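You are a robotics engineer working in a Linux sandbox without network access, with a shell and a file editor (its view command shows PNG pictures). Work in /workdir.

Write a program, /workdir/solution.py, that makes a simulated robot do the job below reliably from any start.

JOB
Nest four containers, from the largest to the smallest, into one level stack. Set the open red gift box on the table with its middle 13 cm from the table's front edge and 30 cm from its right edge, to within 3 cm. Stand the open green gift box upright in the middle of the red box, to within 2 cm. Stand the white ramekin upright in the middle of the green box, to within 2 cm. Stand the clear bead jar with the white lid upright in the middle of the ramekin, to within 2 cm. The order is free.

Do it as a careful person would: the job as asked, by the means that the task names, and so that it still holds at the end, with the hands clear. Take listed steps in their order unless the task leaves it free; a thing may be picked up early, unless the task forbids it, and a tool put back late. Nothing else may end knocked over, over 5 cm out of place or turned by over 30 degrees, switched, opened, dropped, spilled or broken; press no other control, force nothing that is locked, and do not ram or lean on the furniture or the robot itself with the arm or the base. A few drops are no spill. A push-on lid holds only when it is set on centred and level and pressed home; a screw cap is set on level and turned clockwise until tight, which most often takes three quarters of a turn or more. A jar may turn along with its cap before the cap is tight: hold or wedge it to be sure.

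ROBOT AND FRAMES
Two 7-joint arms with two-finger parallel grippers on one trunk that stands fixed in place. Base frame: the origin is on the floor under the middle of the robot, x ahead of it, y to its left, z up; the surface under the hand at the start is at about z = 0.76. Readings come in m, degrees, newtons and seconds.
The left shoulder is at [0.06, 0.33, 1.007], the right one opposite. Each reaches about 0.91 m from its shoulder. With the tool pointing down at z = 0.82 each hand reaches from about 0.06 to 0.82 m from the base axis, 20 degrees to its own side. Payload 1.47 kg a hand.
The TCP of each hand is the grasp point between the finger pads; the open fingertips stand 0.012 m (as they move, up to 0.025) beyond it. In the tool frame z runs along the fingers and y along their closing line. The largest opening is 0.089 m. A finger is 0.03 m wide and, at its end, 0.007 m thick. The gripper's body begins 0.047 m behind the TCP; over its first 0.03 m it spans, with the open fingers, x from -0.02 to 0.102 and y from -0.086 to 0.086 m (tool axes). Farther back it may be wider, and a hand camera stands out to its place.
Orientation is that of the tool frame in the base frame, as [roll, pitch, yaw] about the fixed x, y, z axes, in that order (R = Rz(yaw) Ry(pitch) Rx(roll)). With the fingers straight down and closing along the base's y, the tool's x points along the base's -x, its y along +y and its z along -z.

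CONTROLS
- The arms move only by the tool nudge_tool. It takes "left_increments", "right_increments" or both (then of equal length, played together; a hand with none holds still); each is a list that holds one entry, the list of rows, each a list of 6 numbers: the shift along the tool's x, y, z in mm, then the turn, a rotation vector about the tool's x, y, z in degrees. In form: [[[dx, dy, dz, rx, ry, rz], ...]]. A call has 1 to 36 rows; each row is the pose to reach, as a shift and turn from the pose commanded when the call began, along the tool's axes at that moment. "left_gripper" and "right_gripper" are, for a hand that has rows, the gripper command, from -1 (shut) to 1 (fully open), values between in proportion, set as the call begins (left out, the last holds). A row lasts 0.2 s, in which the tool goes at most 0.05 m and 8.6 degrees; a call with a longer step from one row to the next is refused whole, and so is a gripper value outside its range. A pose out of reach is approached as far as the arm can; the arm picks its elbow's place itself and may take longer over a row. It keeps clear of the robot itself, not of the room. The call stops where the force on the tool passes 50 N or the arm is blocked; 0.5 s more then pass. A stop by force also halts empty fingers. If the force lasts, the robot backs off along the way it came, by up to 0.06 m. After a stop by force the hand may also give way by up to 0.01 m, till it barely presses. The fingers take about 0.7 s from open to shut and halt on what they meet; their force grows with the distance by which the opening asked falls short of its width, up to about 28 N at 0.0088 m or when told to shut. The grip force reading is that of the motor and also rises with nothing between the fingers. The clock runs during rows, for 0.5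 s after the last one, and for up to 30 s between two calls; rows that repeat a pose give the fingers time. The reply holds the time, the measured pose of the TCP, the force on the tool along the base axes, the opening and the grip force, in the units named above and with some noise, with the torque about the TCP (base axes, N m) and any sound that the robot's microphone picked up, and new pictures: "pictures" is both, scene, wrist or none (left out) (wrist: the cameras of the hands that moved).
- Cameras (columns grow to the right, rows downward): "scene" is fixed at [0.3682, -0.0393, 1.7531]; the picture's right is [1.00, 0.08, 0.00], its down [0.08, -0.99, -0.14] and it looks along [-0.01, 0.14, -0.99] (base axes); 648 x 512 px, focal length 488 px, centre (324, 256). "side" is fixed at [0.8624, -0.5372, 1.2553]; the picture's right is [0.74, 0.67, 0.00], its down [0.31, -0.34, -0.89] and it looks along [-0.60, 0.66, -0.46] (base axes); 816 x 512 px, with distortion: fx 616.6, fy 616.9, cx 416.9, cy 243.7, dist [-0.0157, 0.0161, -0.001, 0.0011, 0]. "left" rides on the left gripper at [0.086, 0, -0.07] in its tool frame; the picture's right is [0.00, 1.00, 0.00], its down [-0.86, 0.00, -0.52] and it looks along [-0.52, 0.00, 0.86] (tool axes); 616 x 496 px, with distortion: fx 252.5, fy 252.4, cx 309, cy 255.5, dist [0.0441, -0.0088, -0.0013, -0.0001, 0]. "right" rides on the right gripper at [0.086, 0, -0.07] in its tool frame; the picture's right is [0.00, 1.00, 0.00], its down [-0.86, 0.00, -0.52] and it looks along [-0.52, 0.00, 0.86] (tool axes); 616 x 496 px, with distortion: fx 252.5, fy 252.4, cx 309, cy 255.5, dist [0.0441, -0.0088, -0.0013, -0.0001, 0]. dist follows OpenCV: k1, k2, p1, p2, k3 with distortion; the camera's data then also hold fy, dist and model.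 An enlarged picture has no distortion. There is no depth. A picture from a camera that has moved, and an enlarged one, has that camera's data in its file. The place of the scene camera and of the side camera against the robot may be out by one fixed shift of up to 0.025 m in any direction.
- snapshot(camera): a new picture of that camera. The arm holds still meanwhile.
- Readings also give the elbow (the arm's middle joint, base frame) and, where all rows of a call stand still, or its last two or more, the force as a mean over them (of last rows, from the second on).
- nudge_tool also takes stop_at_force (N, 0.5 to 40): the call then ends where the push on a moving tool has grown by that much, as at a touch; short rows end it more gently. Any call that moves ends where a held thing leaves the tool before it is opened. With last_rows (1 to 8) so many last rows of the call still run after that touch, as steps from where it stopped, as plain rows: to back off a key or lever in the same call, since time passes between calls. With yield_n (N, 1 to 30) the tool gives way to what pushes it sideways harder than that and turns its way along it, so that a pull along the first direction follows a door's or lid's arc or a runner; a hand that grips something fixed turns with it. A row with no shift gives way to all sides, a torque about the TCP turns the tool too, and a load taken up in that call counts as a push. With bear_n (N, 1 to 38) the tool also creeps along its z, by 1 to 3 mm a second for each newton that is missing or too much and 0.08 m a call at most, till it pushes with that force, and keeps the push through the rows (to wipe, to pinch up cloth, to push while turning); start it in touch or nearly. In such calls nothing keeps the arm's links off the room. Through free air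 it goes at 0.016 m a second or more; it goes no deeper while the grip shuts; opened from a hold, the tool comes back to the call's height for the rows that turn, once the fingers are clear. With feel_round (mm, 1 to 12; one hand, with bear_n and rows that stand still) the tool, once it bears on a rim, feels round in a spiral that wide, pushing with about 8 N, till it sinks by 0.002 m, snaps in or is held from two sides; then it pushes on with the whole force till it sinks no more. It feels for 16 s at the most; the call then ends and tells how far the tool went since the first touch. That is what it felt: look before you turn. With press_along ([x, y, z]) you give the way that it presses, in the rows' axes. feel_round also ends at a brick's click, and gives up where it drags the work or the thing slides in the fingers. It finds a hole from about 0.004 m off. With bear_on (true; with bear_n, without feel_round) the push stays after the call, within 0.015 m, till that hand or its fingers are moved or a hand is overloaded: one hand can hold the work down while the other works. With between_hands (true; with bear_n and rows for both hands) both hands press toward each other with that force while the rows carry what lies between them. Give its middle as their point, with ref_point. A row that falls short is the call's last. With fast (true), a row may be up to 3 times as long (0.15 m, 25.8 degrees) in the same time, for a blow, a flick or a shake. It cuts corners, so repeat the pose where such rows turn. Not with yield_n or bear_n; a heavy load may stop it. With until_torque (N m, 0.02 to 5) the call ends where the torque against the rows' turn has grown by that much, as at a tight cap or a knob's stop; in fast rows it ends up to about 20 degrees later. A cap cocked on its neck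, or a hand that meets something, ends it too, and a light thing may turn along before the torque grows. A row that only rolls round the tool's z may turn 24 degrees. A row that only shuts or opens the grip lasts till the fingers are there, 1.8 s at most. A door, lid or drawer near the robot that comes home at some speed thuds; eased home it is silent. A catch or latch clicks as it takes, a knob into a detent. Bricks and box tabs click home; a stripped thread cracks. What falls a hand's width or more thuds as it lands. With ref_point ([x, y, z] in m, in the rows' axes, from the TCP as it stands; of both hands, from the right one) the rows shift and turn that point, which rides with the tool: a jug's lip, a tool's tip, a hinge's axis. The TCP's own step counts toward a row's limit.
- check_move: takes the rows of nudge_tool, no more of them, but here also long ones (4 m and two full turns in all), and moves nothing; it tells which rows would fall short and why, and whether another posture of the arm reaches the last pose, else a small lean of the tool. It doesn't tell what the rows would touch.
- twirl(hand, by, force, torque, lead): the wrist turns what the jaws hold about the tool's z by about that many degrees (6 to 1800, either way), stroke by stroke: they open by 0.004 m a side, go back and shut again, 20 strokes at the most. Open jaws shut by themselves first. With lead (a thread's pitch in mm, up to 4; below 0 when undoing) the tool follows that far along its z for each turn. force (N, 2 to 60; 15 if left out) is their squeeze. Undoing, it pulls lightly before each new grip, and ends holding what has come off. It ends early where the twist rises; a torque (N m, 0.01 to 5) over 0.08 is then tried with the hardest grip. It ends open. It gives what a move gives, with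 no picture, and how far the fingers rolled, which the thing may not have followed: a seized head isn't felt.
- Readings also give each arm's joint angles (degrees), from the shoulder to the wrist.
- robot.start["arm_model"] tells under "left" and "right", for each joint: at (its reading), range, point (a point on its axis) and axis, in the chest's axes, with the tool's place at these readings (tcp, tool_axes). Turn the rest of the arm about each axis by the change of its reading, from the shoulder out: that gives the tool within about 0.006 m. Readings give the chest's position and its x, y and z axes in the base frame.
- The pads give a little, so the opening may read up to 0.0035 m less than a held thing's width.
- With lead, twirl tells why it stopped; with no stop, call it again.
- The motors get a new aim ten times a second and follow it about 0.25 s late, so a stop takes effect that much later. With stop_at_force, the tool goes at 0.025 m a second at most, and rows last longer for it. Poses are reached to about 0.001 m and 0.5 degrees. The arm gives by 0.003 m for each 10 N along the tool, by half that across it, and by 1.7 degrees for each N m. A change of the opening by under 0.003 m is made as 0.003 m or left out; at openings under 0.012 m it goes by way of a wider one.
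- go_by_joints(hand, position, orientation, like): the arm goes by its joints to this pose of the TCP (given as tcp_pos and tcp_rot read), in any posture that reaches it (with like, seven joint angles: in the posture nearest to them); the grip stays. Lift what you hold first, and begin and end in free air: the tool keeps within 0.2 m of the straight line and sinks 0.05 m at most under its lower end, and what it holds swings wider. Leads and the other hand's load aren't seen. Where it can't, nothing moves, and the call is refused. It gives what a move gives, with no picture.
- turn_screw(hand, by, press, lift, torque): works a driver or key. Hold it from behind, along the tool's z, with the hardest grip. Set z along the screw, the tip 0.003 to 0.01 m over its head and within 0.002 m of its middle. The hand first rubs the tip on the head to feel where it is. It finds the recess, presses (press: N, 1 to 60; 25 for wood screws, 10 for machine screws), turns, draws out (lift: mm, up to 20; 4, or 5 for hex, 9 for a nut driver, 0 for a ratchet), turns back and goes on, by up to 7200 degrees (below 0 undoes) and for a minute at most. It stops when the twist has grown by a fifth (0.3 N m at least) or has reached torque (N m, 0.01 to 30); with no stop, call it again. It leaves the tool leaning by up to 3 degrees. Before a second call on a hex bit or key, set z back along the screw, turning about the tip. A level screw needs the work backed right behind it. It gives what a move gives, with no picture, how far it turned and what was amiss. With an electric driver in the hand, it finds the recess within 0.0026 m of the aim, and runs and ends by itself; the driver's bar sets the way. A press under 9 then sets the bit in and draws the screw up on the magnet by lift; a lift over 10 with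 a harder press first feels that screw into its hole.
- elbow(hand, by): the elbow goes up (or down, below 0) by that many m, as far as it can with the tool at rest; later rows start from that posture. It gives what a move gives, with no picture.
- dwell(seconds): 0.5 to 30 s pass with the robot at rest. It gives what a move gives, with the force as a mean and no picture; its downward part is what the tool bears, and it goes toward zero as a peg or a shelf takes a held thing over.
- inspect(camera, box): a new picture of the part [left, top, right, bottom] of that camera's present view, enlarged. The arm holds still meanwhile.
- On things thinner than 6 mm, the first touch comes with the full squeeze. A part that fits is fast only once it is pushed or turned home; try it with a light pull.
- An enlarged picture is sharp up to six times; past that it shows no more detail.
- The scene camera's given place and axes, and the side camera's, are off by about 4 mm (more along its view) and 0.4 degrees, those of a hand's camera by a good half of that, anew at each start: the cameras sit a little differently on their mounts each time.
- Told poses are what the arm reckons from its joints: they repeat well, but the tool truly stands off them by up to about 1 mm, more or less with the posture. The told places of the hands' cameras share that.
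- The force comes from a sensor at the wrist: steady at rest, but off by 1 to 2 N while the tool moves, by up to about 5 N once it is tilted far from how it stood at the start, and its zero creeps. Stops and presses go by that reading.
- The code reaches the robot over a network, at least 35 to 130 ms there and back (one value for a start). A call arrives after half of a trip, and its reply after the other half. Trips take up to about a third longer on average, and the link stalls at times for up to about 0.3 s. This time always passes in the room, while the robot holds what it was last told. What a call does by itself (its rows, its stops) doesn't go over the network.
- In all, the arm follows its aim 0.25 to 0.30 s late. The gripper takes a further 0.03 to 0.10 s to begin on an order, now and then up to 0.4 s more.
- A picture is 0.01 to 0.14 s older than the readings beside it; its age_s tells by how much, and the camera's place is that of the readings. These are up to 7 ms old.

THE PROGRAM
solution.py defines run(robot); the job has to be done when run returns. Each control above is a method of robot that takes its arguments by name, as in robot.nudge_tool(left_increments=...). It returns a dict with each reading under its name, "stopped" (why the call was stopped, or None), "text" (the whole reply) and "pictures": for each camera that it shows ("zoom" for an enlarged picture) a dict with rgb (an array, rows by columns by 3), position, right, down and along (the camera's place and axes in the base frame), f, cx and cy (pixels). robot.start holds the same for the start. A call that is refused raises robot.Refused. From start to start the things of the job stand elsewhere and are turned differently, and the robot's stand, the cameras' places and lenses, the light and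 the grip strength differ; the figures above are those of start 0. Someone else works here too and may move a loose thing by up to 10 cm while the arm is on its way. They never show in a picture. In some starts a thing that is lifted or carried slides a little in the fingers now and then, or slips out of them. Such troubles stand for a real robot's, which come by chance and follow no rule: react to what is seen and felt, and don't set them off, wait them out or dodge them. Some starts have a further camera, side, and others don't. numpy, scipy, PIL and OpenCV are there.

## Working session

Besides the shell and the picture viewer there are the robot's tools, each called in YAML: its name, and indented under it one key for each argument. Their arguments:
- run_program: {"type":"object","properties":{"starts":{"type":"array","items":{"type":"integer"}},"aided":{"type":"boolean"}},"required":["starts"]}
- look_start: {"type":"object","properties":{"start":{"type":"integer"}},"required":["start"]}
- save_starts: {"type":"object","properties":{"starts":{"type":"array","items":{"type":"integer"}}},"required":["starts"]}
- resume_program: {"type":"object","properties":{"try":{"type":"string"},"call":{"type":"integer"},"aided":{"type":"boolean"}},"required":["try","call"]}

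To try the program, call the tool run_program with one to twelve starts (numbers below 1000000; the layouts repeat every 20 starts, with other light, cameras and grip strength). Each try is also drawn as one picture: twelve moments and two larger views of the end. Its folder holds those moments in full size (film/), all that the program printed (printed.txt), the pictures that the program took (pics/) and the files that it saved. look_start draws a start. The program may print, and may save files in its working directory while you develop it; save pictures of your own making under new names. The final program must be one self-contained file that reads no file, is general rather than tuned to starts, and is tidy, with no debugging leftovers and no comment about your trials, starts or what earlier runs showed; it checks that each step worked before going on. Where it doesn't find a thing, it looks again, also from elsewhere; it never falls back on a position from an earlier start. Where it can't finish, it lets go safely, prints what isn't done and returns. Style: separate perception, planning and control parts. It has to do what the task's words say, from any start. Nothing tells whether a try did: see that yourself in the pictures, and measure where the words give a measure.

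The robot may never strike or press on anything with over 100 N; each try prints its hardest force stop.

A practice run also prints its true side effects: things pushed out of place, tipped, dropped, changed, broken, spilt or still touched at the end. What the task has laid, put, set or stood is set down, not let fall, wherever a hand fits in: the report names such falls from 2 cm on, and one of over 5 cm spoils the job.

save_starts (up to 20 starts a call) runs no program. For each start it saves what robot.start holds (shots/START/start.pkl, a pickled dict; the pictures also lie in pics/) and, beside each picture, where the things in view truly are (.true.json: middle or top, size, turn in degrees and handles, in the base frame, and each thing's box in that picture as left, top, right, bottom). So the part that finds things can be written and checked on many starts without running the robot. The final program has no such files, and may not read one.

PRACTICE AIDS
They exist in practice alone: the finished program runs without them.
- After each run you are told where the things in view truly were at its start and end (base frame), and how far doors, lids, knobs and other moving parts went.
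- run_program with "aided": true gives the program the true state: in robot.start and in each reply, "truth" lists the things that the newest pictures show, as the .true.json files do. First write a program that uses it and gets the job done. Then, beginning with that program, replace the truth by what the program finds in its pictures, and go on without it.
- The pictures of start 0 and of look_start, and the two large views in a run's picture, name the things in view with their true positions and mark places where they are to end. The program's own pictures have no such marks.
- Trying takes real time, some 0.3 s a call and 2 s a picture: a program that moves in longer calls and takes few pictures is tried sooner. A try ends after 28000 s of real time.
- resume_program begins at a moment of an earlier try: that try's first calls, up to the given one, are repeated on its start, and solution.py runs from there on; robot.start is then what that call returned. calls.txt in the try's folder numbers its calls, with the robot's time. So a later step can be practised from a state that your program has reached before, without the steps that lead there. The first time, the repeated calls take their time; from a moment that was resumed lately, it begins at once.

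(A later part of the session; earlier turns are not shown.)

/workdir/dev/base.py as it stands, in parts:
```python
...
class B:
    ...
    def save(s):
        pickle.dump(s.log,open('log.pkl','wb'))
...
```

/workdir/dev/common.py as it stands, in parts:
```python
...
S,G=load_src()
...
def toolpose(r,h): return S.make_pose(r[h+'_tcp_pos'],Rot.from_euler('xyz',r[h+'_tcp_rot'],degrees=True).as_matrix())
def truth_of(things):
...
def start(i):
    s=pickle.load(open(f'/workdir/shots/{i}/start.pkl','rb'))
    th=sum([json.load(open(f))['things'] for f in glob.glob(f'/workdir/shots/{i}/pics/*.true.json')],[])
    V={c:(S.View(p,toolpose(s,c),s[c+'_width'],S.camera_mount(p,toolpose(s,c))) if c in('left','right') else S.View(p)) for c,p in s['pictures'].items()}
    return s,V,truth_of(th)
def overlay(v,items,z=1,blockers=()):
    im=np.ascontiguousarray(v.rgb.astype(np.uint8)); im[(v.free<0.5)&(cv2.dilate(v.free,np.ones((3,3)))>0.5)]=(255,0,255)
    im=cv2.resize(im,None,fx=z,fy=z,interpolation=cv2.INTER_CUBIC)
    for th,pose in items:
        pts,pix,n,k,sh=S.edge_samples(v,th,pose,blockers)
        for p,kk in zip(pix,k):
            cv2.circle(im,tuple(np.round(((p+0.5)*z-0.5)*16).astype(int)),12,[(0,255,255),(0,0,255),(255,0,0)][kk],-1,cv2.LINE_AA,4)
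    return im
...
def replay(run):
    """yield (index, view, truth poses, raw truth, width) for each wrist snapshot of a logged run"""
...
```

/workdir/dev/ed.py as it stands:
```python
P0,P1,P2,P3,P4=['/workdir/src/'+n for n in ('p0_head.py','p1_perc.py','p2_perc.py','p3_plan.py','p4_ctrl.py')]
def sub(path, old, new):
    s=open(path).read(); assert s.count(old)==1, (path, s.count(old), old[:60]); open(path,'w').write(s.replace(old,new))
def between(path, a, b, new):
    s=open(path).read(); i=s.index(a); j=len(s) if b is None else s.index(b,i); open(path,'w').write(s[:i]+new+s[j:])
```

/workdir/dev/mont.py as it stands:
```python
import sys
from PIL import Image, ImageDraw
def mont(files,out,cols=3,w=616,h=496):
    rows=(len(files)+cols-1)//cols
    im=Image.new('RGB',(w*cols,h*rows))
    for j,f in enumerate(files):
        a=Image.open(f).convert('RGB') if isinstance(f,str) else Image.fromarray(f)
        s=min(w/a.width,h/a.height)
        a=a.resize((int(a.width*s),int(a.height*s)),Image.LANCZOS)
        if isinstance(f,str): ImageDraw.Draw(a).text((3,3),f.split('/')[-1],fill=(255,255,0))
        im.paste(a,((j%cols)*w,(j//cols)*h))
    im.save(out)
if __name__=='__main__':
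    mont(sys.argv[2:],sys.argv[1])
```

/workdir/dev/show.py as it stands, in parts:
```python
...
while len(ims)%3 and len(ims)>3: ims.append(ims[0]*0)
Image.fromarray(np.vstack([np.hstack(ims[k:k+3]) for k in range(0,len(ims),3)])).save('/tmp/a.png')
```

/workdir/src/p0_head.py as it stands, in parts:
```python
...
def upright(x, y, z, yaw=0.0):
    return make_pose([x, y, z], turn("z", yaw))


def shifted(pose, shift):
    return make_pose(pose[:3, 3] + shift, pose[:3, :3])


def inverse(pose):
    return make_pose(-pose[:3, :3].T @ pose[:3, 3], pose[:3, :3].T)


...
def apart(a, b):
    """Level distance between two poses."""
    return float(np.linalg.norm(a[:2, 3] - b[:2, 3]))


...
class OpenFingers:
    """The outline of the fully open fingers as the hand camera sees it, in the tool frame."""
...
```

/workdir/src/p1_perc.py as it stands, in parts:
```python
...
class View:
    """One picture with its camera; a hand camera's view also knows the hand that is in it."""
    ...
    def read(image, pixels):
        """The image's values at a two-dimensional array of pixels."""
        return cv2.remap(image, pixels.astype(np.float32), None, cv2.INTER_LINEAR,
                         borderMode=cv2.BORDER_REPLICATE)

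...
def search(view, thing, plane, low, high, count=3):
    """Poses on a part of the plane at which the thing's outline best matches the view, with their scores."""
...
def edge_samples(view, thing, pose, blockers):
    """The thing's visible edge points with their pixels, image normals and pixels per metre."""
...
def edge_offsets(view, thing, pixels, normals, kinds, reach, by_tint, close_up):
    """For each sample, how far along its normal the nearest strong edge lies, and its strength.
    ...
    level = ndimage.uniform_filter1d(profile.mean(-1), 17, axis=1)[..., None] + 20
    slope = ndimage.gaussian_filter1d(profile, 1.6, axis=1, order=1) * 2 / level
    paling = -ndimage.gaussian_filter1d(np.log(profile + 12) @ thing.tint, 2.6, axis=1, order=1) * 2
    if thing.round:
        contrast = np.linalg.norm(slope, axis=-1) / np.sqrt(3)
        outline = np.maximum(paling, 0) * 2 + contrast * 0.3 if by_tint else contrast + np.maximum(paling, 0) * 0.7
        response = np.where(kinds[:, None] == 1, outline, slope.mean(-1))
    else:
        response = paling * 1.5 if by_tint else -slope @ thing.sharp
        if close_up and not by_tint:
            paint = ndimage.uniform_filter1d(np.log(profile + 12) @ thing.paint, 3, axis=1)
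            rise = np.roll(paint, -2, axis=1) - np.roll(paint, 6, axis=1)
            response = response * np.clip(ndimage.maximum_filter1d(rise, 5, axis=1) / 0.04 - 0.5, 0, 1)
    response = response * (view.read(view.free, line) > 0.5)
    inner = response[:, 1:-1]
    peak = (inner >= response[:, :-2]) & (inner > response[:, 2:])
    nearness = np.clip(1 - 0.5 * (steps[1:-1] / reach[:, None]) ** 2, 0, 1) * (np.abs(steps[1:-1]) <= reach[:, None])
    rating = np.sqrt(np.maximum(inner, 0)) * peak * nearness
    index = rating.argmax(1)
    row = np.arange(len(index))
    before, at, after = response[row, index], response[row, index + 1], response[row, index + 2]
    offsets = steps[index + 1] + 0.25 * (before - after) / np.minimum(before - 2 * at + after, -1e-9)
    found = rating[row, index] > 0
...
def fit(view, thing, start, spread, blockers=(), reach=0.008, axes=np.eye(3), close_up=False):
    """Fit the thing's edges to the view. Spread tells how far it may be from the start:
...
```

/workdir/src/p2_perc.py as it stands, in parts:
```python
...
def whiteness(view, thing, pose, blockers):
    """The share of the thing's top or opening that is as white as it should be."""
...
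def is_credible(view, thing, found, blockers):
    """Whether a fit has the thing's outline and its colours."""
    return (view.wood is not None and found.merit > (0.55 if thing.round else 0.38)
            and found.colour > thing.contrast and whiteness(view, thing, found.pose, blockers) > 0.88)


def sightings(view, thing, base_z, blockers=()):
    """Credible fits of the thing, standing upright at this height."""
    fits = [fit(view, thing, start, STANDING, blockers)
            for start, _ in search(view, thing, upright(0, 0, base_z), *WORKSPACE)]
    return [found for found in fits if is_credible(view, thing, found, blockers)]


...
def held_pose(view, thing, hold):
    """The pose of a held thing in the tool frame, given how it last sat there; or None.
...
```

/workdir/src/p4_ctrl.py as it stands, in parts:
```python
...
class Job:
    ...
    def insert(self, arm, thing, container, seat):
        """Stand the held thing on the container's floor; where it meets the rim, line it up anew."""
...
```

save_starts:
  starts: [240,241,242,243,244,245,246,247,248,249,250,251,252,253,254,255,256,257,258,259]

```text
shots/240: start.pkl, pics/000_scene.true.json, pics/000_right.true.json, pics/000_left.true.json, pics/000_side.true.json
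shots/241: start.pkl, pics/000_scene.true.json, pics/000_right.true.json, pics/000_left.true.json, pics/000_side.true.json
shots/242: start.pkl, pics/000_scene.true.json, pics/000_right.true.json, pics/000_left.true.json, pics/000_side.true.json
shots/243: start.pkl, pics/000_scene.true.json, pics/000_right.true.json, pics/000_left.true.json, pics/000_side.true.json
shots/244: start.pkl, pics/000_scene.true.json, pics/000_right.true.json, pics/000_left.true.json, pics/000_side.true.json
shots/245: start.pkl, pics/000_scene.true.json, pics/000_right.true.json, pics/000_left.true.json, pics/000_side.true.json
shots/246: start.pkl, pics/000_scene.true.json, pics/000_right.true.json, pics/000_left.true.json, pics/000_side.true.json
shots/247: start.pkl, pics/000_scene.true.json, pics/000_right.true.json, pics/000_left.true.json, pics/000_side.true.json
shots/248: start.pkl, pics/000_scene.true.json, pics/000_right.true.json, pics/000_left.true.json, pics/000_side.true.json
shots/249: start.pkl, pics/000_scene.true.json, pics/000_right.true.json, pics/000_left.true.json, pics/000_side.true.json
shots/250: start.pkl, pics/000_scene.true.json, pics/000_right.true.json, pics/000_left.true.json, pics/000_side.true.json
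shots/251: start.pkl, pics/000_scene.true.json, pics/000_right.true.json, pics/000_left.true.json, pics/000_side.true.json
shots/252: start.pkl, pics/000_scene.true.json, pics/000_right.true.json, pics/000_left.true.json, pics/000_side.true.json
shots/253: start.pkl, pics/000_scene.true.json, pics/000_right.true.json, pics/000_left.true.json, pics/000_side.true.json
shots/254: start.pkl, pics/000_scene.true.json, pics/000_right.true.json, pics/000_left.true.json, pics/000_side.true.json
shots/255: start.pkl, pics/000_scene.true.json, pics/000_right.true.json, pics/000_left.true.json, pics/000_side.true.json
shots/256: start.pkl, pics/000_scene.true.json, pics/000_right.true.json, pics/000_left.true.json, pics/000_side.true.json
shots/257: start.pkl, pics/000_scene.true.json, pics/000_right.true.json, pics/000_left.true.json, pics/000_side.true.json
shots/258: start.pkl, pics/000_scene.true.json, pics/000_right.true.json, pics/000_left.true.json, pics/000_side.true.json
shots/259: start.pkl, pics/000_scene.true.json, pics/000_right.true.json, pics/000_left.true.json, pics/000_side.true.json
```

save_starts:
  starts: [260,261,262,263,264,265,266,267,268,269,270,271,272,273,274,275,276,277,278,279]

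```text
shots/260: start.pkl, pics/000_scene.true.json, pics/000_right.true.json, pics/000_left.true.json, pics/000_side.true.json
shots/261: start.pkl, pics/000_scene.true.json, pics/000_right.true.json, pics/000_left.true.json, pics/000_side.true.json
shots/262: start.pkl, pics/000_scene.true.json, pics/000_right.true.json, pics/000_left.true.json, pics/000_side.true.json
shots/263: start.pkl, pics/000_scene.true.json, pics/000_right.true.json, pics/000_left.true.json, pics/000_side.true.json
shots/264: start.pkl, pics/000_scene.true.json, pics/000_right.true.json, pics/000_left.true.json, pics/000_side.true.json
shots/265: start.pkl, pics/000_scene.true.json, pics/000_right.true.json, pics/000_left.true.json, pics/000_side.true.json
shots/266: start.pkl, pics/000_scene.true.json, pics/000_right.true.json, pics/000_left.true.json, pics/000_side.true.json
shots/267: start.pkl, pics/000_scene.true.json, pics/000_right.true.json, pics/000_left.true.json, pics/000_side.true.json
shots/268: start.pkl, pics/000_scene.true.json, pics/000_right.true.json, pics/000_left.true.json, pics/000_side.true.json
shots/269: start.pkl, pics/000_scene.true.json, pics/000_right.true.json, pics/000_left.true.json, pics/000_side.true.json
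shots/270: start.pkl, pics/000_scene.true.json, pics/000_right.true.json, pics/000_left.true.json, pics/000_side.true.json
shots/271: start.pkl, pics/000_scene.true.json, pics/000_right.true.json, pics/000_left.true.json, pics/000_side.true.json
shots/272: start.pkl, pics/000_scene.true.json, pics/000_right.true.json, pics/000_left.true.json, pics/000_side.true.json
shots/273: start.pkl, pics/000_scene.true.json, pics/000_right.true.json, pics/000_left.true.json, pics/000_side.true.json
shots/274: start.pkl, pics/000_scene.true.json, pics/000_right.true.json, pics/000_left.true.json, pics/000_side.true.json
shots/275: start.pkl, pics/000_scene.true.json, pics/000_right.true.json, pics/000_left.true.json, pics/000_side.true.json
shots/276: start.pkl, pics/000_scene.true.json, pics/000_right.true.json, pics/000_left.true.json, pics/000_side.true.json
shots/277: start.pkl, pics/000_scene.true.json, pics/000_right.true.json, pics/000_left.true.json, pics/000_side.true.json
shots/278: start.pkl, pics/000_scene.true.json, pics/000_right.true.json, pics/000_left.true.json, pics/000_side.true.json
shots/279: start.pkl, pics/000_scene.true.json, pics/000_right.true.json, pics/000_left.true.json, pics/000_side.true.json
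```

save_starts:
  starts: [280,281,282,283,284,285,286,287,288,289,290,291,292,293,294,295,296,297,298,299]

```text
shots/280: start.pkl, pics/000_scene.true.json, pics/000_right.true.json, pics/000_left.true.json, pics/000_side.true.json
shots/281: start.pkl, pics/000_scene.true.json, pics/000_right.true.json, pics/000_left.true.json, pics/000_side.true.json
shots/282: start.pkl, pics/000_scene.true.json, pics/000_right.true.json, pics/000_left.true.json, pics/000_side.true.json
shots/283: start.pkl, pics/000_scene.true.json, pics/000_right.true.json, pics/000_left.true.json, pics/000_side.true.json
shots/284: start.pkl, pics/000_scene.true.json, pics/000_right.true.json, pics/000_left.true.json, pics/000_side.true.json
shots/285: start.pkl, pics/000_scene.true.json, pics/000_right.true.json, pics/000_left.true.json, pics/000_side.true.json
shots/286: start.pkl, pics/000_scene.true.json, pics/000_right.true.json, pics/000_left.true.json, pics/000_side.true.json
shots/287: start.pkl, pics/000_scene.true.json, pics/000_right.true.json, pics/000_left.true.json, pics/000_side.true.json
shots/288: start.pkl, pics/000_scene.true.json, pics/000_right.true.json, pics/000_left.true.json, pics/000_side.true.json
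shots/289: start.pkl, pics/000_scene.true.json, pics/000_right.true.json, pics/000_left.true.json, pics/000_side.true.json
shots/290: start.pkl, pics/000_scene.true.json, pics/000_right.true.json, pics/000_left.true.json, pics/000_side.true.json
shots/291: start.pkl, pics/000_scene.true.json, pics/000_right.true.json, pics/000_left.true.json, pics/000_side.true.json
shots/292: start.pkl, pics/000_scene.true.json, pics/000_right.true.json, pics/000_left.true.json, pics/000_side.true.json
shots/293: start.pkl, pics/000_scene.true.json, pics/000_right.true.json, pics/000_left.true.json, pics/000_side.true.json
shots/294: start.pkl, pics/000_scene.true.json, pics/000_right.true.json, pics/000_left.true.json, pics/000_side.true.json
shots/295: start.pkl, pics/000_scene.true.json, pics/000_right.true.json, pics/000_left.true.json, pics/000_side.true.json
shots/296: start.pkl, pics/000_scene.true.json, pics/000_right.true.json, pics/000_left.true.json, pics/000_side.true.json
shots/297: start.pkl, pics/000_scene.true.json, pics/000_right.true.json, pics/000_left.true.json, pics/000_side.true.json
shots/298: start.pkl, pics/000_scene.true.json, pics/000_right.true.json, pics/000_left.true.json, pics/000_side.true.json
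shots/299: start.pkl, pics/000_scene.true.json, pics/000_right.true.json, pics/000_left.true.json, pics/000_side.true.json
```

```bash
cd /workdir/dev; cat > t19.py <<'E'
from common import *
from multiprocessing import Pool
def one(i):
    s=pickle.load(open(f'/workdir/shots/{i}/start.pkl','rb'))
    T=truth_of(sum([json.load(open(f))['things'] for f in glob.glob(f'/workdir/shots/{i}/pics/*.true.json')],[]))
    out=[]
    for c in ('left','right','scene'):
        p=s['pictures'][c]; sup=1; m=np.eye(4)
        if c!='scene':
            tool=toolpose(s,c); v0=S.View(p)
            fits=[S.fit(v0,S.OpenFingers(),S.shifted(tool,v0.axes[2]*d),[0.004,0.004,0.004,0.05,0.05,0.05]) for d in(-0.004,0,0.004)]
            b=max(fits,key=lambda f:f.support); sup=b.support; m=S.inverse(b.pose)@tool
            v=S.View(p,tool,s[c+'_width'],m)
        else: v=S.View(p)
        g=v.rgb.mean(-1); noise=1.48*np.median(np.abs(g-cv2.medianBlur(g,5)))
        gs=cv2.GaussianBlur(np.log(g+12),(0,0),0.7); g2=cv2.GaussianBlur(gs,(0,0),2.5)
        gr=lambda x:np.hypot(*np.gradient(x)); a,b2=gr(gs),gr(g2); k=a>np.percentile(a,99.5); sharp=np.median(a[k]/b2[k])
        det={}
        for th in S.THINGS:
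            if th.name not in T: continue
            f=S.fit(v,th,T[th.name] if c!='scene' else T[th.name],S.STANDING)
            sg=S.sightings(v,th,0.76); best=max(sg,key=lambda f:f.merit,default=None)
            det[th.name]=(round(f.shown,2),round(f.support,2),round(f.colour,2),round(S.whiteness(v,th,f.pose,()),2) if v.wood is not None else -1,None if best is None else round(S.apart(best.pose,T[th.name]),4))
        out.append(dict(i=i,c=c,wood=v.wood,sup=sup,mount=m[:3,3],noise=noise,sharp=sharp,clip=(v.rgb.max(-1)>253).mean(),det=det))
    return out
if __name__=='__main__':
    with Pool(2) as P: R=sum(P.map(one,list(range(20))+list(range(200,300))),[])
    pickle.dump(R,open('/tmp/R19.pkl','wb'))
E
time OMP_NUM_THREADS=1 timeout 560 python t19.py
cat > t20.py <<'E'
import pickle,numpy as np
R=pickle.load(open('/tmp/R19.pkl','rb')); W=[r for r in R if r['c']!='scene']
print('no wood',[(r['i'],r['c']) for r in R if r['wood'] is None])
for n,f in dict(bright=lambda r:r['wood'][1],red=lambda r:r['wood'][0]-r['wood'][1],blue=lambda r:r['wood'][2]-r['wood'][1],sup=lambda r:r['sup'],noise=lambda r:r['noise'],sharp=lambda r:r['sharp'],clip=lambda r:r['clip'],mount=lambda r:np.linalg.norm(r['mount'])*1000).items():
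    o=sorted(W,key=f); print(n,'med %.2f'%f(o[len(o)//2]),'low',[f"{r['i']}{r['c'][0]} {f(r):.2f}" for r in o[:4]],'high',[f"{r['i']}{r['c'][0]} {f(r):.2f}" for r in o[-4:]])
for n in ('red box','green box','ramekin','bead jar'):
    print(n)
    print('  false',[(r['i'],r['c'],r['det'][n]) for r in R if n in r['det'] and r['det'][n][4] is not None and r['det'][n][4]>(0.04 if r['c']=='scene' else 0.015)])
    vis=[r for r in W if n in r['det'] and r['det'][n][0]>0.85]
    print('  missed',len(vis),[(r['i'],r['c'],r['det'][n]) for r in vis if r['det'][n][4] is None])
    print('  low support',sorted([(r['det'][n][1],r['i'],r['c']) for r in vis])[:5])
E
python t20.py | sed 's/np.float[0-9]*//g' | cut -c1-1500
```

```text
no wood []
bright med 4.85 low ['253l 4.57', '277r 4.64', '285r 4.67', '232r 4.68'] high ['222r 5.08', '255r 5.09', '0l 5.13', '237r 5.13']
red med 0.14 low ['256l 0.03', '267l 0.04', '204r 0.06', '200l 0.06'] high ['205r 0.20', '205l 0.21', '221r 0.22', '273l 0.22']
blue med -0.26 low ['239l -0.33', '251r -0.32', '251l -0.32', '205r -0.31'] high ['224r -0.19', '265r -0.19', '256l -0.18', '16l -0.17']
sup med 0.99 low ['235l 0.72', '261l 0.74', '209l 0.79', '7l 0.79'] high ['291r 1.00', '294r 1.00', '296r 1.00', '299r 1.00']
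noise med 0.99 low ['14l 0.49', '15r 0.49', '205l 0.49', '205r 0.49'] high ['287l 2.47', '287r 2.47', '297r 2.47', '216l 2.47']
sharp med 2.68 low ['276l 2.14', '245r 2.15', '15r 2.16', '247l 2.18'] high ['242r 3.19', '226r 3.23', '261l 3.24', '271l 3.31']
clip med 0.00 low ['1l 0.00', '1r 0.00', '2l 0.00', '2r 0.00'] high ['239r 0.00', '213r 0.00', '0r 0.00', '255r 0.00']
mount med 2.73 low ['229l 0.20', '246l 0.25', '270l 0.27', '265r 0.29'] high ['202r 6.44', '252l 6.78', '4l 6.95', '277r 7.92']
red box
  false []
  missed 100 []
  low support [((0.62), 245, 'right'), ((0.77), 283, 'right'), ((0.8), 280, 'right'), ((0.81), 281, 'right'), ((0.88), 211, 'right')]
green box
  false [(289, 'right', (0.0, 0.0, 0.0, 0.0, 0.6046))]
  missed 99 [(296, 'left', ((1.0), (0.78), -0.01, 1.0, None))]
  low support [((0.46), 240, 'left'), ((0.49), 234, 'left'), ((0.51), 205, 'left'), ((0.53), 245, 'left'), ((0.55), 226, 'left')]
ramekin
  false []
  missed 104 []
  low support [((0.86), 281, 'right'), ((0.93), 1, 'left'), ((0.93), 241, 'left'), ((0.93), 261, 'left'), ((0.94), 14, 'left')]
bead jar
  false []
  missed 106 [(227, 'right', ((1.0), (0.88), 0.33, 1.0, None)), (284, 'right', ((1.0), (0.98), 0.36, 1.0, None))]
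  low support [((0.75), 202, 'left'), ((0.76), 248, 'left'), ((0.77), 4, 'left'), ((0.79), 247, 'left'), ((0.8), 263, 'left')]
real	4m53.080s
user	8m59.886s
sys	0m31.508s
```

```bash
cd /workdir/dev; cat > t21.py <<'E'
from common import *
from PIL import Image
ims=[]
for i,c,th in [(240,'left',S.GREEN),(234,'left',S.GREEN),(205,'left',S.GREEN),(245,'left',S.GREEN),(296,'left',S.GREEN),(289,'right',S.GREEN),(245,'right',S.RED),(226,'left',S.GREEN)]:
    s,V,T=start(i); v=V[c]
    sg=S.sightings(v,th,0.76); f=max(sg,key=lambda f:f.merit) if sg else S.fit(v,th,T[th.name],S.STANDING)
    print(i,c,len(sg),round(f.support,2),round(f.shown,2),round(f.colour,2),np.round((f.pose-T[th.name])[:3,3]*1000,1))
    pts,pix,n,k,sh=S.edge_samples(v,th,f.pose,())
    zoom=v.focal[0]/((pts-v.eye)@v.axes[2]); off,st=S.edge_offsets(v,th,pix,n,k,np.clip(0.0015*zoom,2.5,30),False,False)
    z=3; im=cv2.resize(v.rgb.astype(np.uint8),None,fx=z,fy=z,interpolation=cv2.INTER_CUBIC)
    for p,nn,o,t in zip(pix,n,off,st):
        col=(0,255,255) if abs(o)<1 and t>0.025 else ((255,0,0) if t>0.025 else (255,0,255))
        cv2.circle(im,tuple(np.round(((p+nn*6+0.5)*z-0.5)).astype(int)),2,col,-1)
    lo=np.maximum(pix.min(0)*z-40,0).astype(int); hi=(pix.max(0)*z+40).astype(int); im=im[lo[1]:hi[1],lo[0]:hi[0]]
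    k=min(480/im.shape[1],420/im.shape[0]); im=cv2.resize(im,None,fx=k,fy=k,interpolation=cv2.INTER_AREA); o=np.zeros((421,481,3),np.uint8); o[:im.shape[0],:im.shape[1]]=im; cv2.putText(o,f'{i}{c}',(5,20),0,0.6,(255,255,0),2); ims.append(o)
Image.fromarray(np.vstack([np.hstack(ims[:4]),np.hstack(ims[4:])])).save('/tmp/a.png')
E
OMP_NUM_THREADS=1 python t21.py
```

```text
240 left 1 0.46 1.0 0.08 [-0.1 -0.7 -0. ]
234 left 1 0.49 1.0 0.11 [-0.1 -0.9 -0. ]
205 left 1 0.51 1.0 0.1 [-0.1 -1.  -0. ]
245 left 1 0.53 1.0 0.12 [-1.5 -0.6 -0. ]
296 left 0 0.78 1.0 -0.01 [ 0.1 -1.  -0.1]
289 right 1 0.6 0.74 0.01 [ 2.917e+02 -5.296e+02  1.000e-01]
245 right 1 0.62 1.0 0.43 [-1.5 -1.2  0.1]
226 left 1 0.55 1.0 0.07 [ 0.  -1.4 -0. ]
```

View /tmp/a.png

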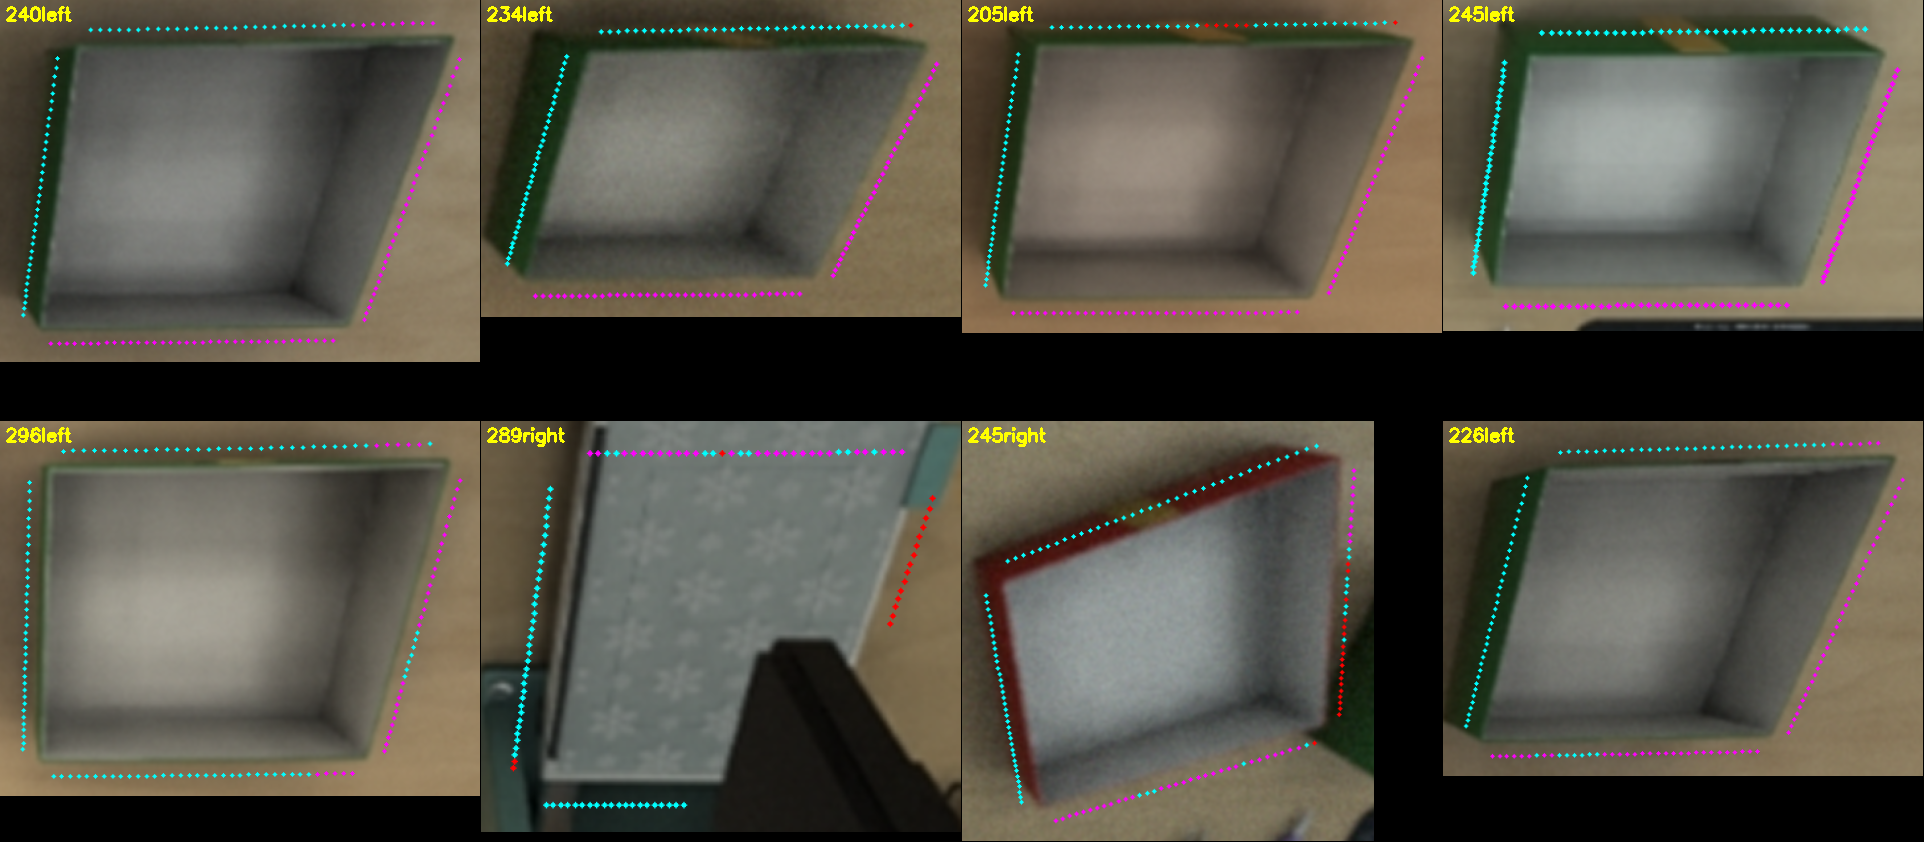

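```bash
cd /workdir/dev; cat > /tmp/e2.py <<'E'
import sys; sys.path.insert(0,'/workdir/dev')
from ed import *
sub(P1,'''    else:
        response = paling * 1.5 if by_tint else -slope @ thing.sharp
        if close_up and not by_tint:
            paint = ndimage.uniform_filter1d(np.log(profile + 12) @ thing.paint, 3, axis=1)
            rise = np.roll(paint, -2, axis=1) - np.roll(paint, 6, axis=1)
            response = response * np.clip(ndimage.maximum_filter1d(rise, 5, axis=1) / 0.04 - 0.5, 0, 1)
''','''    elif by_tint:
        response = paling * 1.5
    elif close_up:
        paint = ndimage.uniform_filter1d(np.log(profile + 12) @ thing.paint, 3, axis=1)
        rise = np.roll(paint, -2, axis=1) - np.roll(paint, 6, axis=1)
        response = -slope @ thing.sharp * np.clip(ndimage.maximum_filter1d(rise, 5, axis=1) / 0.04 - 0.5, 0, 1)
    else:
        response = np.maximum(-slope @ thing.sharp, np.minimum(paling, 0.025 + 0.1 * paling))
''')
E
grep -q "elif close_up" ../src/p1_perc.py || python /tmp/e2.py
cat > t22.py <<'E'
from common import *
from multiprocessing import Pool
def one(i):
    s,V,T=start(i); out=[]
    for c in ('left','right','scene'):
        v=V[c]
        for th in (S.RED,S.GREEN):
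            if th.name not in T: continue
            for st,sc in S.search(v,th,S.upright(0,0,0.76),*S.WORKSPACE):
                f=S.fit(v,th,st,S.STANDING); d=S.apart(f.pose,T[th.name])
                out.append((th.name,d<(0.035 if c=='scene' else .012),round(f.merit,2),round(f.shown,2),round(f.colour,2),round(S.whiteness(v,th,f.pose,()),2),f'{i}{c[0]}',round(d*1000,1)))
    return out
if __name__=='__main__':
    with Pool(2) as P: R=sum(P.map(one,list(range(200,300))),[])
    pickle.dump(R,open('/tmp/R22.pkl','wb'))
    for n in ('red box','green box'):
        g=[r[2:] for r in R if r[0]==n and r[1] and r[3]>0.5]; b=[r[2:] for r in R if r[0]==n and not r[1] and r[5]>0.8]
        print(n,len(g),'median error',np.median([x[-1] for x in g if x[4][-1]!='s'])); print(' worst good',sorted(g)[:8]); print(' low colour',sorted(g,key=lambda x:x[2])[:6]); print(' low white',sorted(g,key=lambda x:x[3])[:3]); print(' best bad',sorted(b,reverse=True)[:10])
E
time OMP_NUM_THREADS=1 timeout 560 python t22.py | sed 's/np.float[0-9]*//g; s/[()]//g'
```

```text
red box 291 median error 1.0
 worst good [0.45, 1.0, 0.19, 0.98, '298s', 31.5, 0.5, 1.0, 0.07, 1.0, '209s', 6.0, 0.58, 1.0, 0.3, 0.98, '280s', 7.6, 0.58, 1.0, 0.35, 0.94, '254s', 6.9, 0.6, 1.0, 0.1, 0.96, '200s', 4.5, 0.65, 1.0, 0.24, 0.96, '263s', 27.6, 0.66, 1.0, 0.16, 0.98, '283s', 13.9, 0.7, 1.0, 0.11, 0.94, '225s', 10.1]
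 low colour [0.5, 1.0, 0.07, 1.0, '209s', 6.0, 0.6, 1.0, 0.1, 0.96, '200s', 4.5, 0.7, 1.0, 0.11, 0.94, '225s', 10.1, 0.79, 1.0, 0.11, 1.0, '269s', 10.4, 0.86, 1.0, 0.14, 1.0, '275s', 14.9, 0.99, 1.0, 0.15, 1.0, '289s', 10.3]
 low white [0.73, 1.0, 0.24, 0.92, '215s', 6.8, 0.74, 1.0, 0.22, 0.92, '246s', 15.0, 0.81, 1.0, 0.17, 0.92, '285s', 15.1]
 best bad [0.83, 0.62, 0.08, 1.0, '266l', 200.5, 0.8, 0.69, 0.08, 0.89, '215l', 173.5, 0.8, 0.69, 0.08, 0.89, '215l', 173.5, 0.79, 0.65, 0.07, 0.95, '238l', 175.7, 0.79, 0.65, 0.07, 0.95, '238l', 175.7, 0.79, 0.65, 0.07, 0.95, '238l', 175.7, 0.78, 0.6, 0.08, 1.0, '206l', 200.1, 0.77, 0.42, 0.04, 1.0, '299l', 200.3, 0.76, 1.0, 0.09, 0.83, '222s', 149.3, 0.76, 0.7, 0.03, 0.85, '290l', 216.5]
green box 189 median error 1.1
 worst good [0.46, 1.0, -0.03, 0.85, '225s', 17.9, 0.59, 1.0, 0.01, 0.88, '290s', 19.4, 0.59, 1.0, 0.07, 0.73, '251s', 14.5, 0.6, 1.0, 0.04, 1.0, '270s', 15.6, 0.64, 1.0, 0.06, 1.0, '223s', 10.7, 0.66, 1.0, 0.09, 0.73, '230s', 23.8, 0.67, 1.0, -0.02, 1.0, '269s', 10.9, 0.67, 1.0, 0.01, 1.0, '293s', 14.7]
 low colour [0.94, 0.79, -0.05, 1.0, '233s', 18.0, 0.46, 1.0, -0.03, 0.85, '225s', 17.9, 0.75, 1.0, -0.03, 1.0, '242s', 17.0, 0.7, 1.0, -0.02, 0.98, '225s', 7.6, 0.67, 1.0, -0.02, 1.0, '269s', 10.9, 0.96, 1.0, -0.01, 1.0, '296l', 1.1]
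 low white [0.77, 1.0, 0.08, 0.69, '256s', 16.4, 0.66, 1.0, 0.09, 0.73, '230s', 23.8, 0.59, 1.0, 0.07, 0.73, '251s', 14.5]
 best bad [0.9, 0.55, -0.21, 1.0, '299l', 207.5, 0.9, 0.54, -0.54, 1.0, '200r', 213.1, 0.89, 0.59, -0.48, 1.0, '204r', 193.9, 0.87, 0.55, -0.2, 1.0, '299l', 186.3, 0.87, 0.55, -0.54, 1.0, '246r', 223.3, 0.87, 0.52, -0.51, 1.0, '253r', 228.4, 0.87, 0.46, -0.65, 1.0, '226r', 224.2, 0.86, 0.68, -0.41, 1.0, '262r', 182.2, 0.86, 0.56, -0.47, 1.0, '233r', 229.0, 0.86, 0.56, -0.48, 1.0, '223r', 193.8]
real	2m12.901s
user	3m52.875s
sys	0m17.666s
```

```bash
cd /workdir/dev; python - <<'E' | sed 's/np.float[0-9]*//g; s/[()]//g'
import pickle
R=pickle.load(open('/tmp/R22.pkl','rb'))
for n in ('red box','green box'):
    g=[r[2:] for r in R if r[0]==n and r[1] and r[3]>0.5 and r[6][-1]!='s']; b=sorted(set(r[2:] for r in R if r[0]==n and not r[1] and r[5]>0.86 and r[2]>0.45),key=lambda x:-x[2])
    print(n); print(' wrist worst',sorted(g)[:4]); print(' wrist low colour',sorted(g,key=lambda x:x[2])[:5]); print(' bad by colour'); [print('    ',x) for x in b[:10]]
E
```

```text
red box
 wrist worst [0.82, 0.81, 0.41, 1.0, '218r', 3.4, 0.84, 1.0, 0.46, 1.0, '283r', 0.9, 0.85, 1.0, 0.43, 1.0, '245r', 1.8, 0.88, 0.74, 0.43, 1.0, '267r', 0.8]
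 wrist low colour [0.99, 1.0, 0.17, 1.0, '248l', 1.7, 0.99, 1.0, 0.17, 1.0, '248l', 1.7, 0.99, 1.0, 0.17, 1.0, '279l', 1.1, 0.94, 1.0, 0.17, 1.0, '289l', 2.2, 0.91, 1.0, 0.18, 1.0, '202l', 0.6]
 bad by colour
     0.48, 0.9, 0.23, 0.94, '211r', 21.2
     0.58, 0.72, 0.23, 0.94, '285r', 25.4
     0.63, 0.67, 0.14, 0.89, '262l', 162.3
     0.63, 0.68, 0.13, 0.89, '251l', 175.9
     0.69, 0.62, 0.12, 1.0, '282l', 163.3
     0.52, 0.67, 0.12, 1.0, '275r', 716.5
     0.54, 0.75, 0.11, 0.88, '255l', 29.0
     0.67, 0.45, 0.09, 1.0, '275l', 172.1
     0.61, 0.43, 0.08, 0.88, '212r', 350.4
     0.78, 0.6, 0.08, 1.0, '206l', 200.1
green box
 wrist worst [0.68, 0.7, 0.16, 1.0, '203l', 0.8, 0.91, 1.0, 0.06, 1.0, '248l', 3.0, 0.91, 1.0, 0.08, 1.0, '240l', 0.6, 0.92, 0.51, 0.16, 1.0, '209l', 1.3]
 wrist low colour [0.96, 1.0, -0.01, 1.0, '296l', 1.1, 1.0, 0.65, 0.01, 1.0, '242l', 0.7, 0.94, 1.0, 0.03, 1.0, '202l', 1.6, 0.95, 1.0, 0.03, 1.0, '222l', 2.2, 1.0, 1.0, 0.03, 1.0, '272l', 0.8]
 bad by colour
     0.75, 0.58, 0.12, 0.91, '225r', 20.9
     0.6, 0.74, 0.01, 1.0, '289r', 604.6
     0.51, 1.0, -0.03, 1.0, '211r', 172.4
     0.65, 0.77, -0.04, 1.0, '278r', 537.8
     0.64, 1.0, -0.05, 1.0, '254r', 589.2
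     0.57, 1.0, -0.05, 1.0, '243r', 550.1
     0.5, 1.0, -0.05, 0.98, '222s', 139.9
     0.58, 0.83, -0.05, 1.0, '289r', 585.9
     0.74, 1.0, -0.05, 1.0, '299r', 574.0
     0.7, 1.0, -0.05, 1.0, '265r', 520.3
```

```bash
cd /workdir/dev; python - <<'E'
import sys; sys.path.insert(0,'/workdir/dev')
from ed import *
s=open(P2).read()
if '0.55 if thing.round else 0.38' in s: sub(P2,'0.55 if thing.round else 0.38','0.55 if thing.round else 0.65')
E
cat t14.py; cat summ.py; cat inject.py; grep -n -B3 -A3 "askew" ../runs/008_start4/debug.txt | cut -c1-200 | head -30
```

```text
from common import *
from multiprocessing import Pool
runs=sorted(os.path.basename(d) for a in sys.argv[1:] for d in glob.glob(f'/workdir/runs/{a}*'))
def job(run):
    out=[]; rng=np.random.default_rng(0)
    for i,mk,T,raw,w in replay(run):
        if not(0.002<w<0.0095 or 0.058<w<0.063): continue
        v=mk(); near=[t for t in S.THINGS if t.name in T and abs(S.HANDLING[t].width-w)<0.003]
        if not near: continue
        th=min(near,key=lambda t:S.apart(T[t.name],v.tool)+abs(T[t.name][2,3]+0.04-v.tool[2,3])*2)
        true=S.inverse(v.tool)@T[th.name]
        tilt=[t['tilt'] for t in raw if 'centre' in t and 'size' in t and abs(t['centre'][0]-T[th.name][0,3])<1e-6 and abs(t['centre'][1]-T[th.name][1,3])<1e-6][0]
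        if tilt>1: continue
        nominal=true.copy(); g=S.inverse(S.grips(th)[0]); nominal[2,3]=min(nominal[2,3],g[2,3]+0.002)
        if not th.round: nominal[0,3]=0
        for kind,prior in (('nom',nominal),('slid',S.shifted(true,[0,0,-0.018])),('drag',S.shifted(true,[rng.uniform(-.015,.015)*(not th.round),0,-0.02]))):
            t0=time.time(); h=S.held_pose(v,th,prior); dt=time.time()-t0
            if h is None: print(run,i,th.name,kind,'None'); continue
            e=(h-true)[:3,3]*1000; out.append((th.name+' '+kind,np.r_[e,dt]))
            if np.abs(e).max()>3.5 and not(th is S.RED and kind=='drag'): print(run,i,th.name,kind,e.round(1),round(S.tilt_of(v.tool@h),1))
    return out
if __name__=='__main__':
    cv2.setNumThreads(1)
    with Pool(2) as p: out=sum(p.map(job,runs),[])
    for k in sorted({o[0] for o in out}):
        e=np.array([o[1] for o in out if o[0]==k]); print(k,len(e),e.mean(0).round(2),np.abs(e).max(0).round(1))
import sys,re,glob,numpy as np
for d in sorted(sum([glob.glob(f'/workdir/runs/{a}*') for a in sys.argv[1:]],[]),key=lambda s:(s.split('/')[-1][:3],int(s.split('start')[1]))):
    try: L=open(d+'/debug.txt').read().split('\n')
    except Exception: continue
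    out=[]; sup={}; holds={}; best=0; stops=0
    for l in L:
        m=re.match(r'\s+fit s([\d.]+)',l)
        if m: best=max(best,float(m[1])); continue
        m=re.match(r'\s+(track|held_pose|seek) ([a-z ]+): (None|\[)',l)
        if m:
            k=m[1][0]+':'+m[2].split()[0][:3]
            if m[3]!='None': sup[k]=min(sup.get(k,1),best)
            elif m[1]!='track': out.append(f'{m[1]} {m[2]} None')
            best=0
            if m[1]=='held_pose' and m[3]!='None':
                h=np.array(l.split('hold [')[1].rstrip(']').split(),float); holds.setdefault(m[2][:3],[]).append(h)
        if l.startswith('SETBACK'): out.append(l[8:])
        if l.startswith('check') and 'every row' not in l: out.append('unreachable')
        if l.startswith('PLAN'):
            m=re.match(r'PLAN (\w+).* (left|right) cost ([\d.]+) heading (\S+) lean (\d+)',l)
            if float(m[3])>0.8 or m[1]=='bead': out.append(f'{m[1]} {m[2][0]} c{m[3]} h{m[4]} l{m[5]}')
        if 'stopped in' in l: stops+=1
    print(d.split('/')[-1],'stops',stops,' '.join(f'{k}{v:.2f}' for k,v in sup.items() if v<0.8),'|',' '.join(f'{k}:'+'/'.join(f'{x[2]:.0f}' for x in v) for k,v in holds.items()),'|','; '.join(out))
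import sys,pickle,numpy as np,json
# usage: inject.py '{"0": {"green box": [dx,dy], ...}}'  -> appends the injection hook to solution.py
sc=json.loads(sys.argv[1]); table=[]
for k,v in sc.items():
    s=pickle.load(open(f'/workdir/shots/{k}/start.pkl','rb')); table.append((list(s['left_tcp_pos'])+list(s['right_tcp_pos']),v))
open('/workdir/solution.py','a').write(f'''
_TABLE = {table!r}
_line_up = Job.line_up
def _scenario(self):
    s = self.robot.start; key = np.r_[s['left_tcp_pos'], s['right_tcp_pos']]
    return min(_TABLE, key=lambda e: np.abs(np.array(e[0]) - key).sum())[1]
def _lu(self, arm, thing, container, seat):
    sc = _scenario(self)
    if thing.name in sc:
        d = sc.pop(thing.name); _dbg('INJECT', thing.name, d); print('inject', thing.name, d)
        self.move_held(arm, arm.move, shifted(arm.tool, [d[0], d[1], 0]))
        arm.play([arm.tool] * 5, **{{f"{{arm.side}}_gripper": HANDLING[thing].wide / 0.0445 - 1}})
        arm.play([arm.tool, shifted(arm.tool, UP * 0.02), shifted(arm.tool, UP * 0.05)])
        self.move_held(arm, arm.play, [arm.tool] * 4, **{{f"{{arm.side}}_gripper": -1}})
    return _line_up(self, arm, thing, container, seat)
Job.line_up = _lu
_review = Job.review
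def _rv(self):
    thing = self.handled[0]; _review(self); sc = _scenario(self)
    if 'goal ' + thing.name in sc:
        d = sc.pop('goal ' + thing.name); self.goal = shifted(self.goal, [d[0], d[1], 0]); _dbg('INJECT goal', d); print('inject goal', d)
Job.review = _rv
''')
1254-      fit s0.57 v0.52 c0.16 [0.3775, -0.0739, 0.8081] yaw 89.6 tilt 18.0
1255-      fit s0.11 v0.56 c0.02 [0.3774, -0.0729, 0.7909] yaw 89.1 tilt 18.0
1256-   held_pose green box: [0.3772, -0.0558, 0.8381] yaw 89.6 tilt 12.0 TRUE [0.378, -0.05] z0.821 yaw -91.0 tilt 0 hold [ -8.  -49.2  21.9]
1257:SETBACK the green box has gone askew in the fingers
1258-t308 right n14 g -> [0.4314, 0.1152, 0.8274] [-179.3, -12.1, 89.3] w0.003 F[-0.1, 0.0, -1.1] 
1259-t310 right n12 g -> [0.4314, 0.1158, 0.8111] [-179.3, -12.0, 89.3] w0.003 F[-0.2, -0.2, -0.1] stopped in row 5 (right hand): the force on the tool changed by as much as 
1260-t311 right n4 g-0.77 -> [0.4314, 0.1158, 0.8111] [-179.3, -12.0, 89.3] w0.01 F[0.1, -0.2, -0.5] 
```

```bash
cd /workdir/dev; awk 'NR>=1000 && NR<=1257' ../runs/008_start4/debug.txt | grep -v "      fit" | cut -c1-170 | tail -12; awk 'NR>=1005 && NR<=1012' ../runs/008_start4/debug.txt | cut -c1-120;  python - <<'E'
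from common import *
from PIL import Image
for i,mk,T,raw,w in replay('008_start4'):
    if i==204:
        v=mk(); true=T['green box']; f=S.fit(v,S.GREEN,true,[0.0015, 0.0007, 0.008, 0.6, 0.8, 0.6],reach=0.005,axes=v.tool[:3,:3],close_up=True); print(f.support,f.shown,f.evidence,(S.inverse(v.tool)@f.pose)[:3,3])
        h=S.held_pose(v,S.GREEN,S.inverse(v.tool)@true); print(h[:3,3])
        Image.fromarray(np.hstack([overlay(v,[(S.GREEN,f.pose)]),overlay(v,[(S.GREEN,v.tool@h)])])).save('/tmp/a.png')
E
```

```text
   held_pose green box: [0.4815, -0.22, 0.8262] yaw 90.0 tilt 0.3 TRUE [0.482, -0.223] z0.826 yaw -90.0 tilt 0 hold [  0.7 -49.6  38.7]
t303 right n18 g -> [0.4266, -0.0484, 0.8598] [-179.7, -0.2, 89.4] w0.003 F[-0.7, -0.5, -1.1] 
picture 204 {'camera': 'right'}
   held_pose green box: [0.3772, -0.0558, 0.8381] yaw 89.6 tilt 12.0 TRUE [0.378, -0.05] z0.821 yaw -91.0 tilt 0 hold [ -8.  -49.2  21.9]
SETBACK the green box has gone askew in the fingers
      fit s0.58 v0.50 c0.15 [0.4819, -0.2464, 0.8135] yaw 89.9 tilt 18.0
      fit s0.57 v0.52 c0.15 [0.4819, -0.2469, 0.8122] yaw 89.9 tilt 18.0
      fit s0.11 v0.56 c0.02 [0.4821, -0.2457, 0.7944] yaw 89.8 tilt 18.0
   held_pose green box: [0.4815, -0.22, 0.8262] yaw 90.0 tilt 0.3 TRUE [0.482, -0.223] z0.826 yaw -90.0 tilt 0 hold [  0
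t303 right n18 g -> [0.4266, -0.0484, 0.8598] [-179.7, -0.2, 89.4] w0.003 F[-0.7, -0.5, -1.1] 
picture 204 {'camera': 'right'}
      fit s0.77 v0.35 c0.25 [0.3772, -0.0461, 0.8224] yaw 89.5 tilt 0.7
      fit s0.70 v0.35 c0.25 [0.377, -0.0466, 0.8225] yaw 88.9 tilt 0.6
0.72 0.3472222222222222 219.85316061025378 [ 0.00107242 -0.04968146  0.03773674]
[ 0.00153551 -0.04911643  0.03753436]
```

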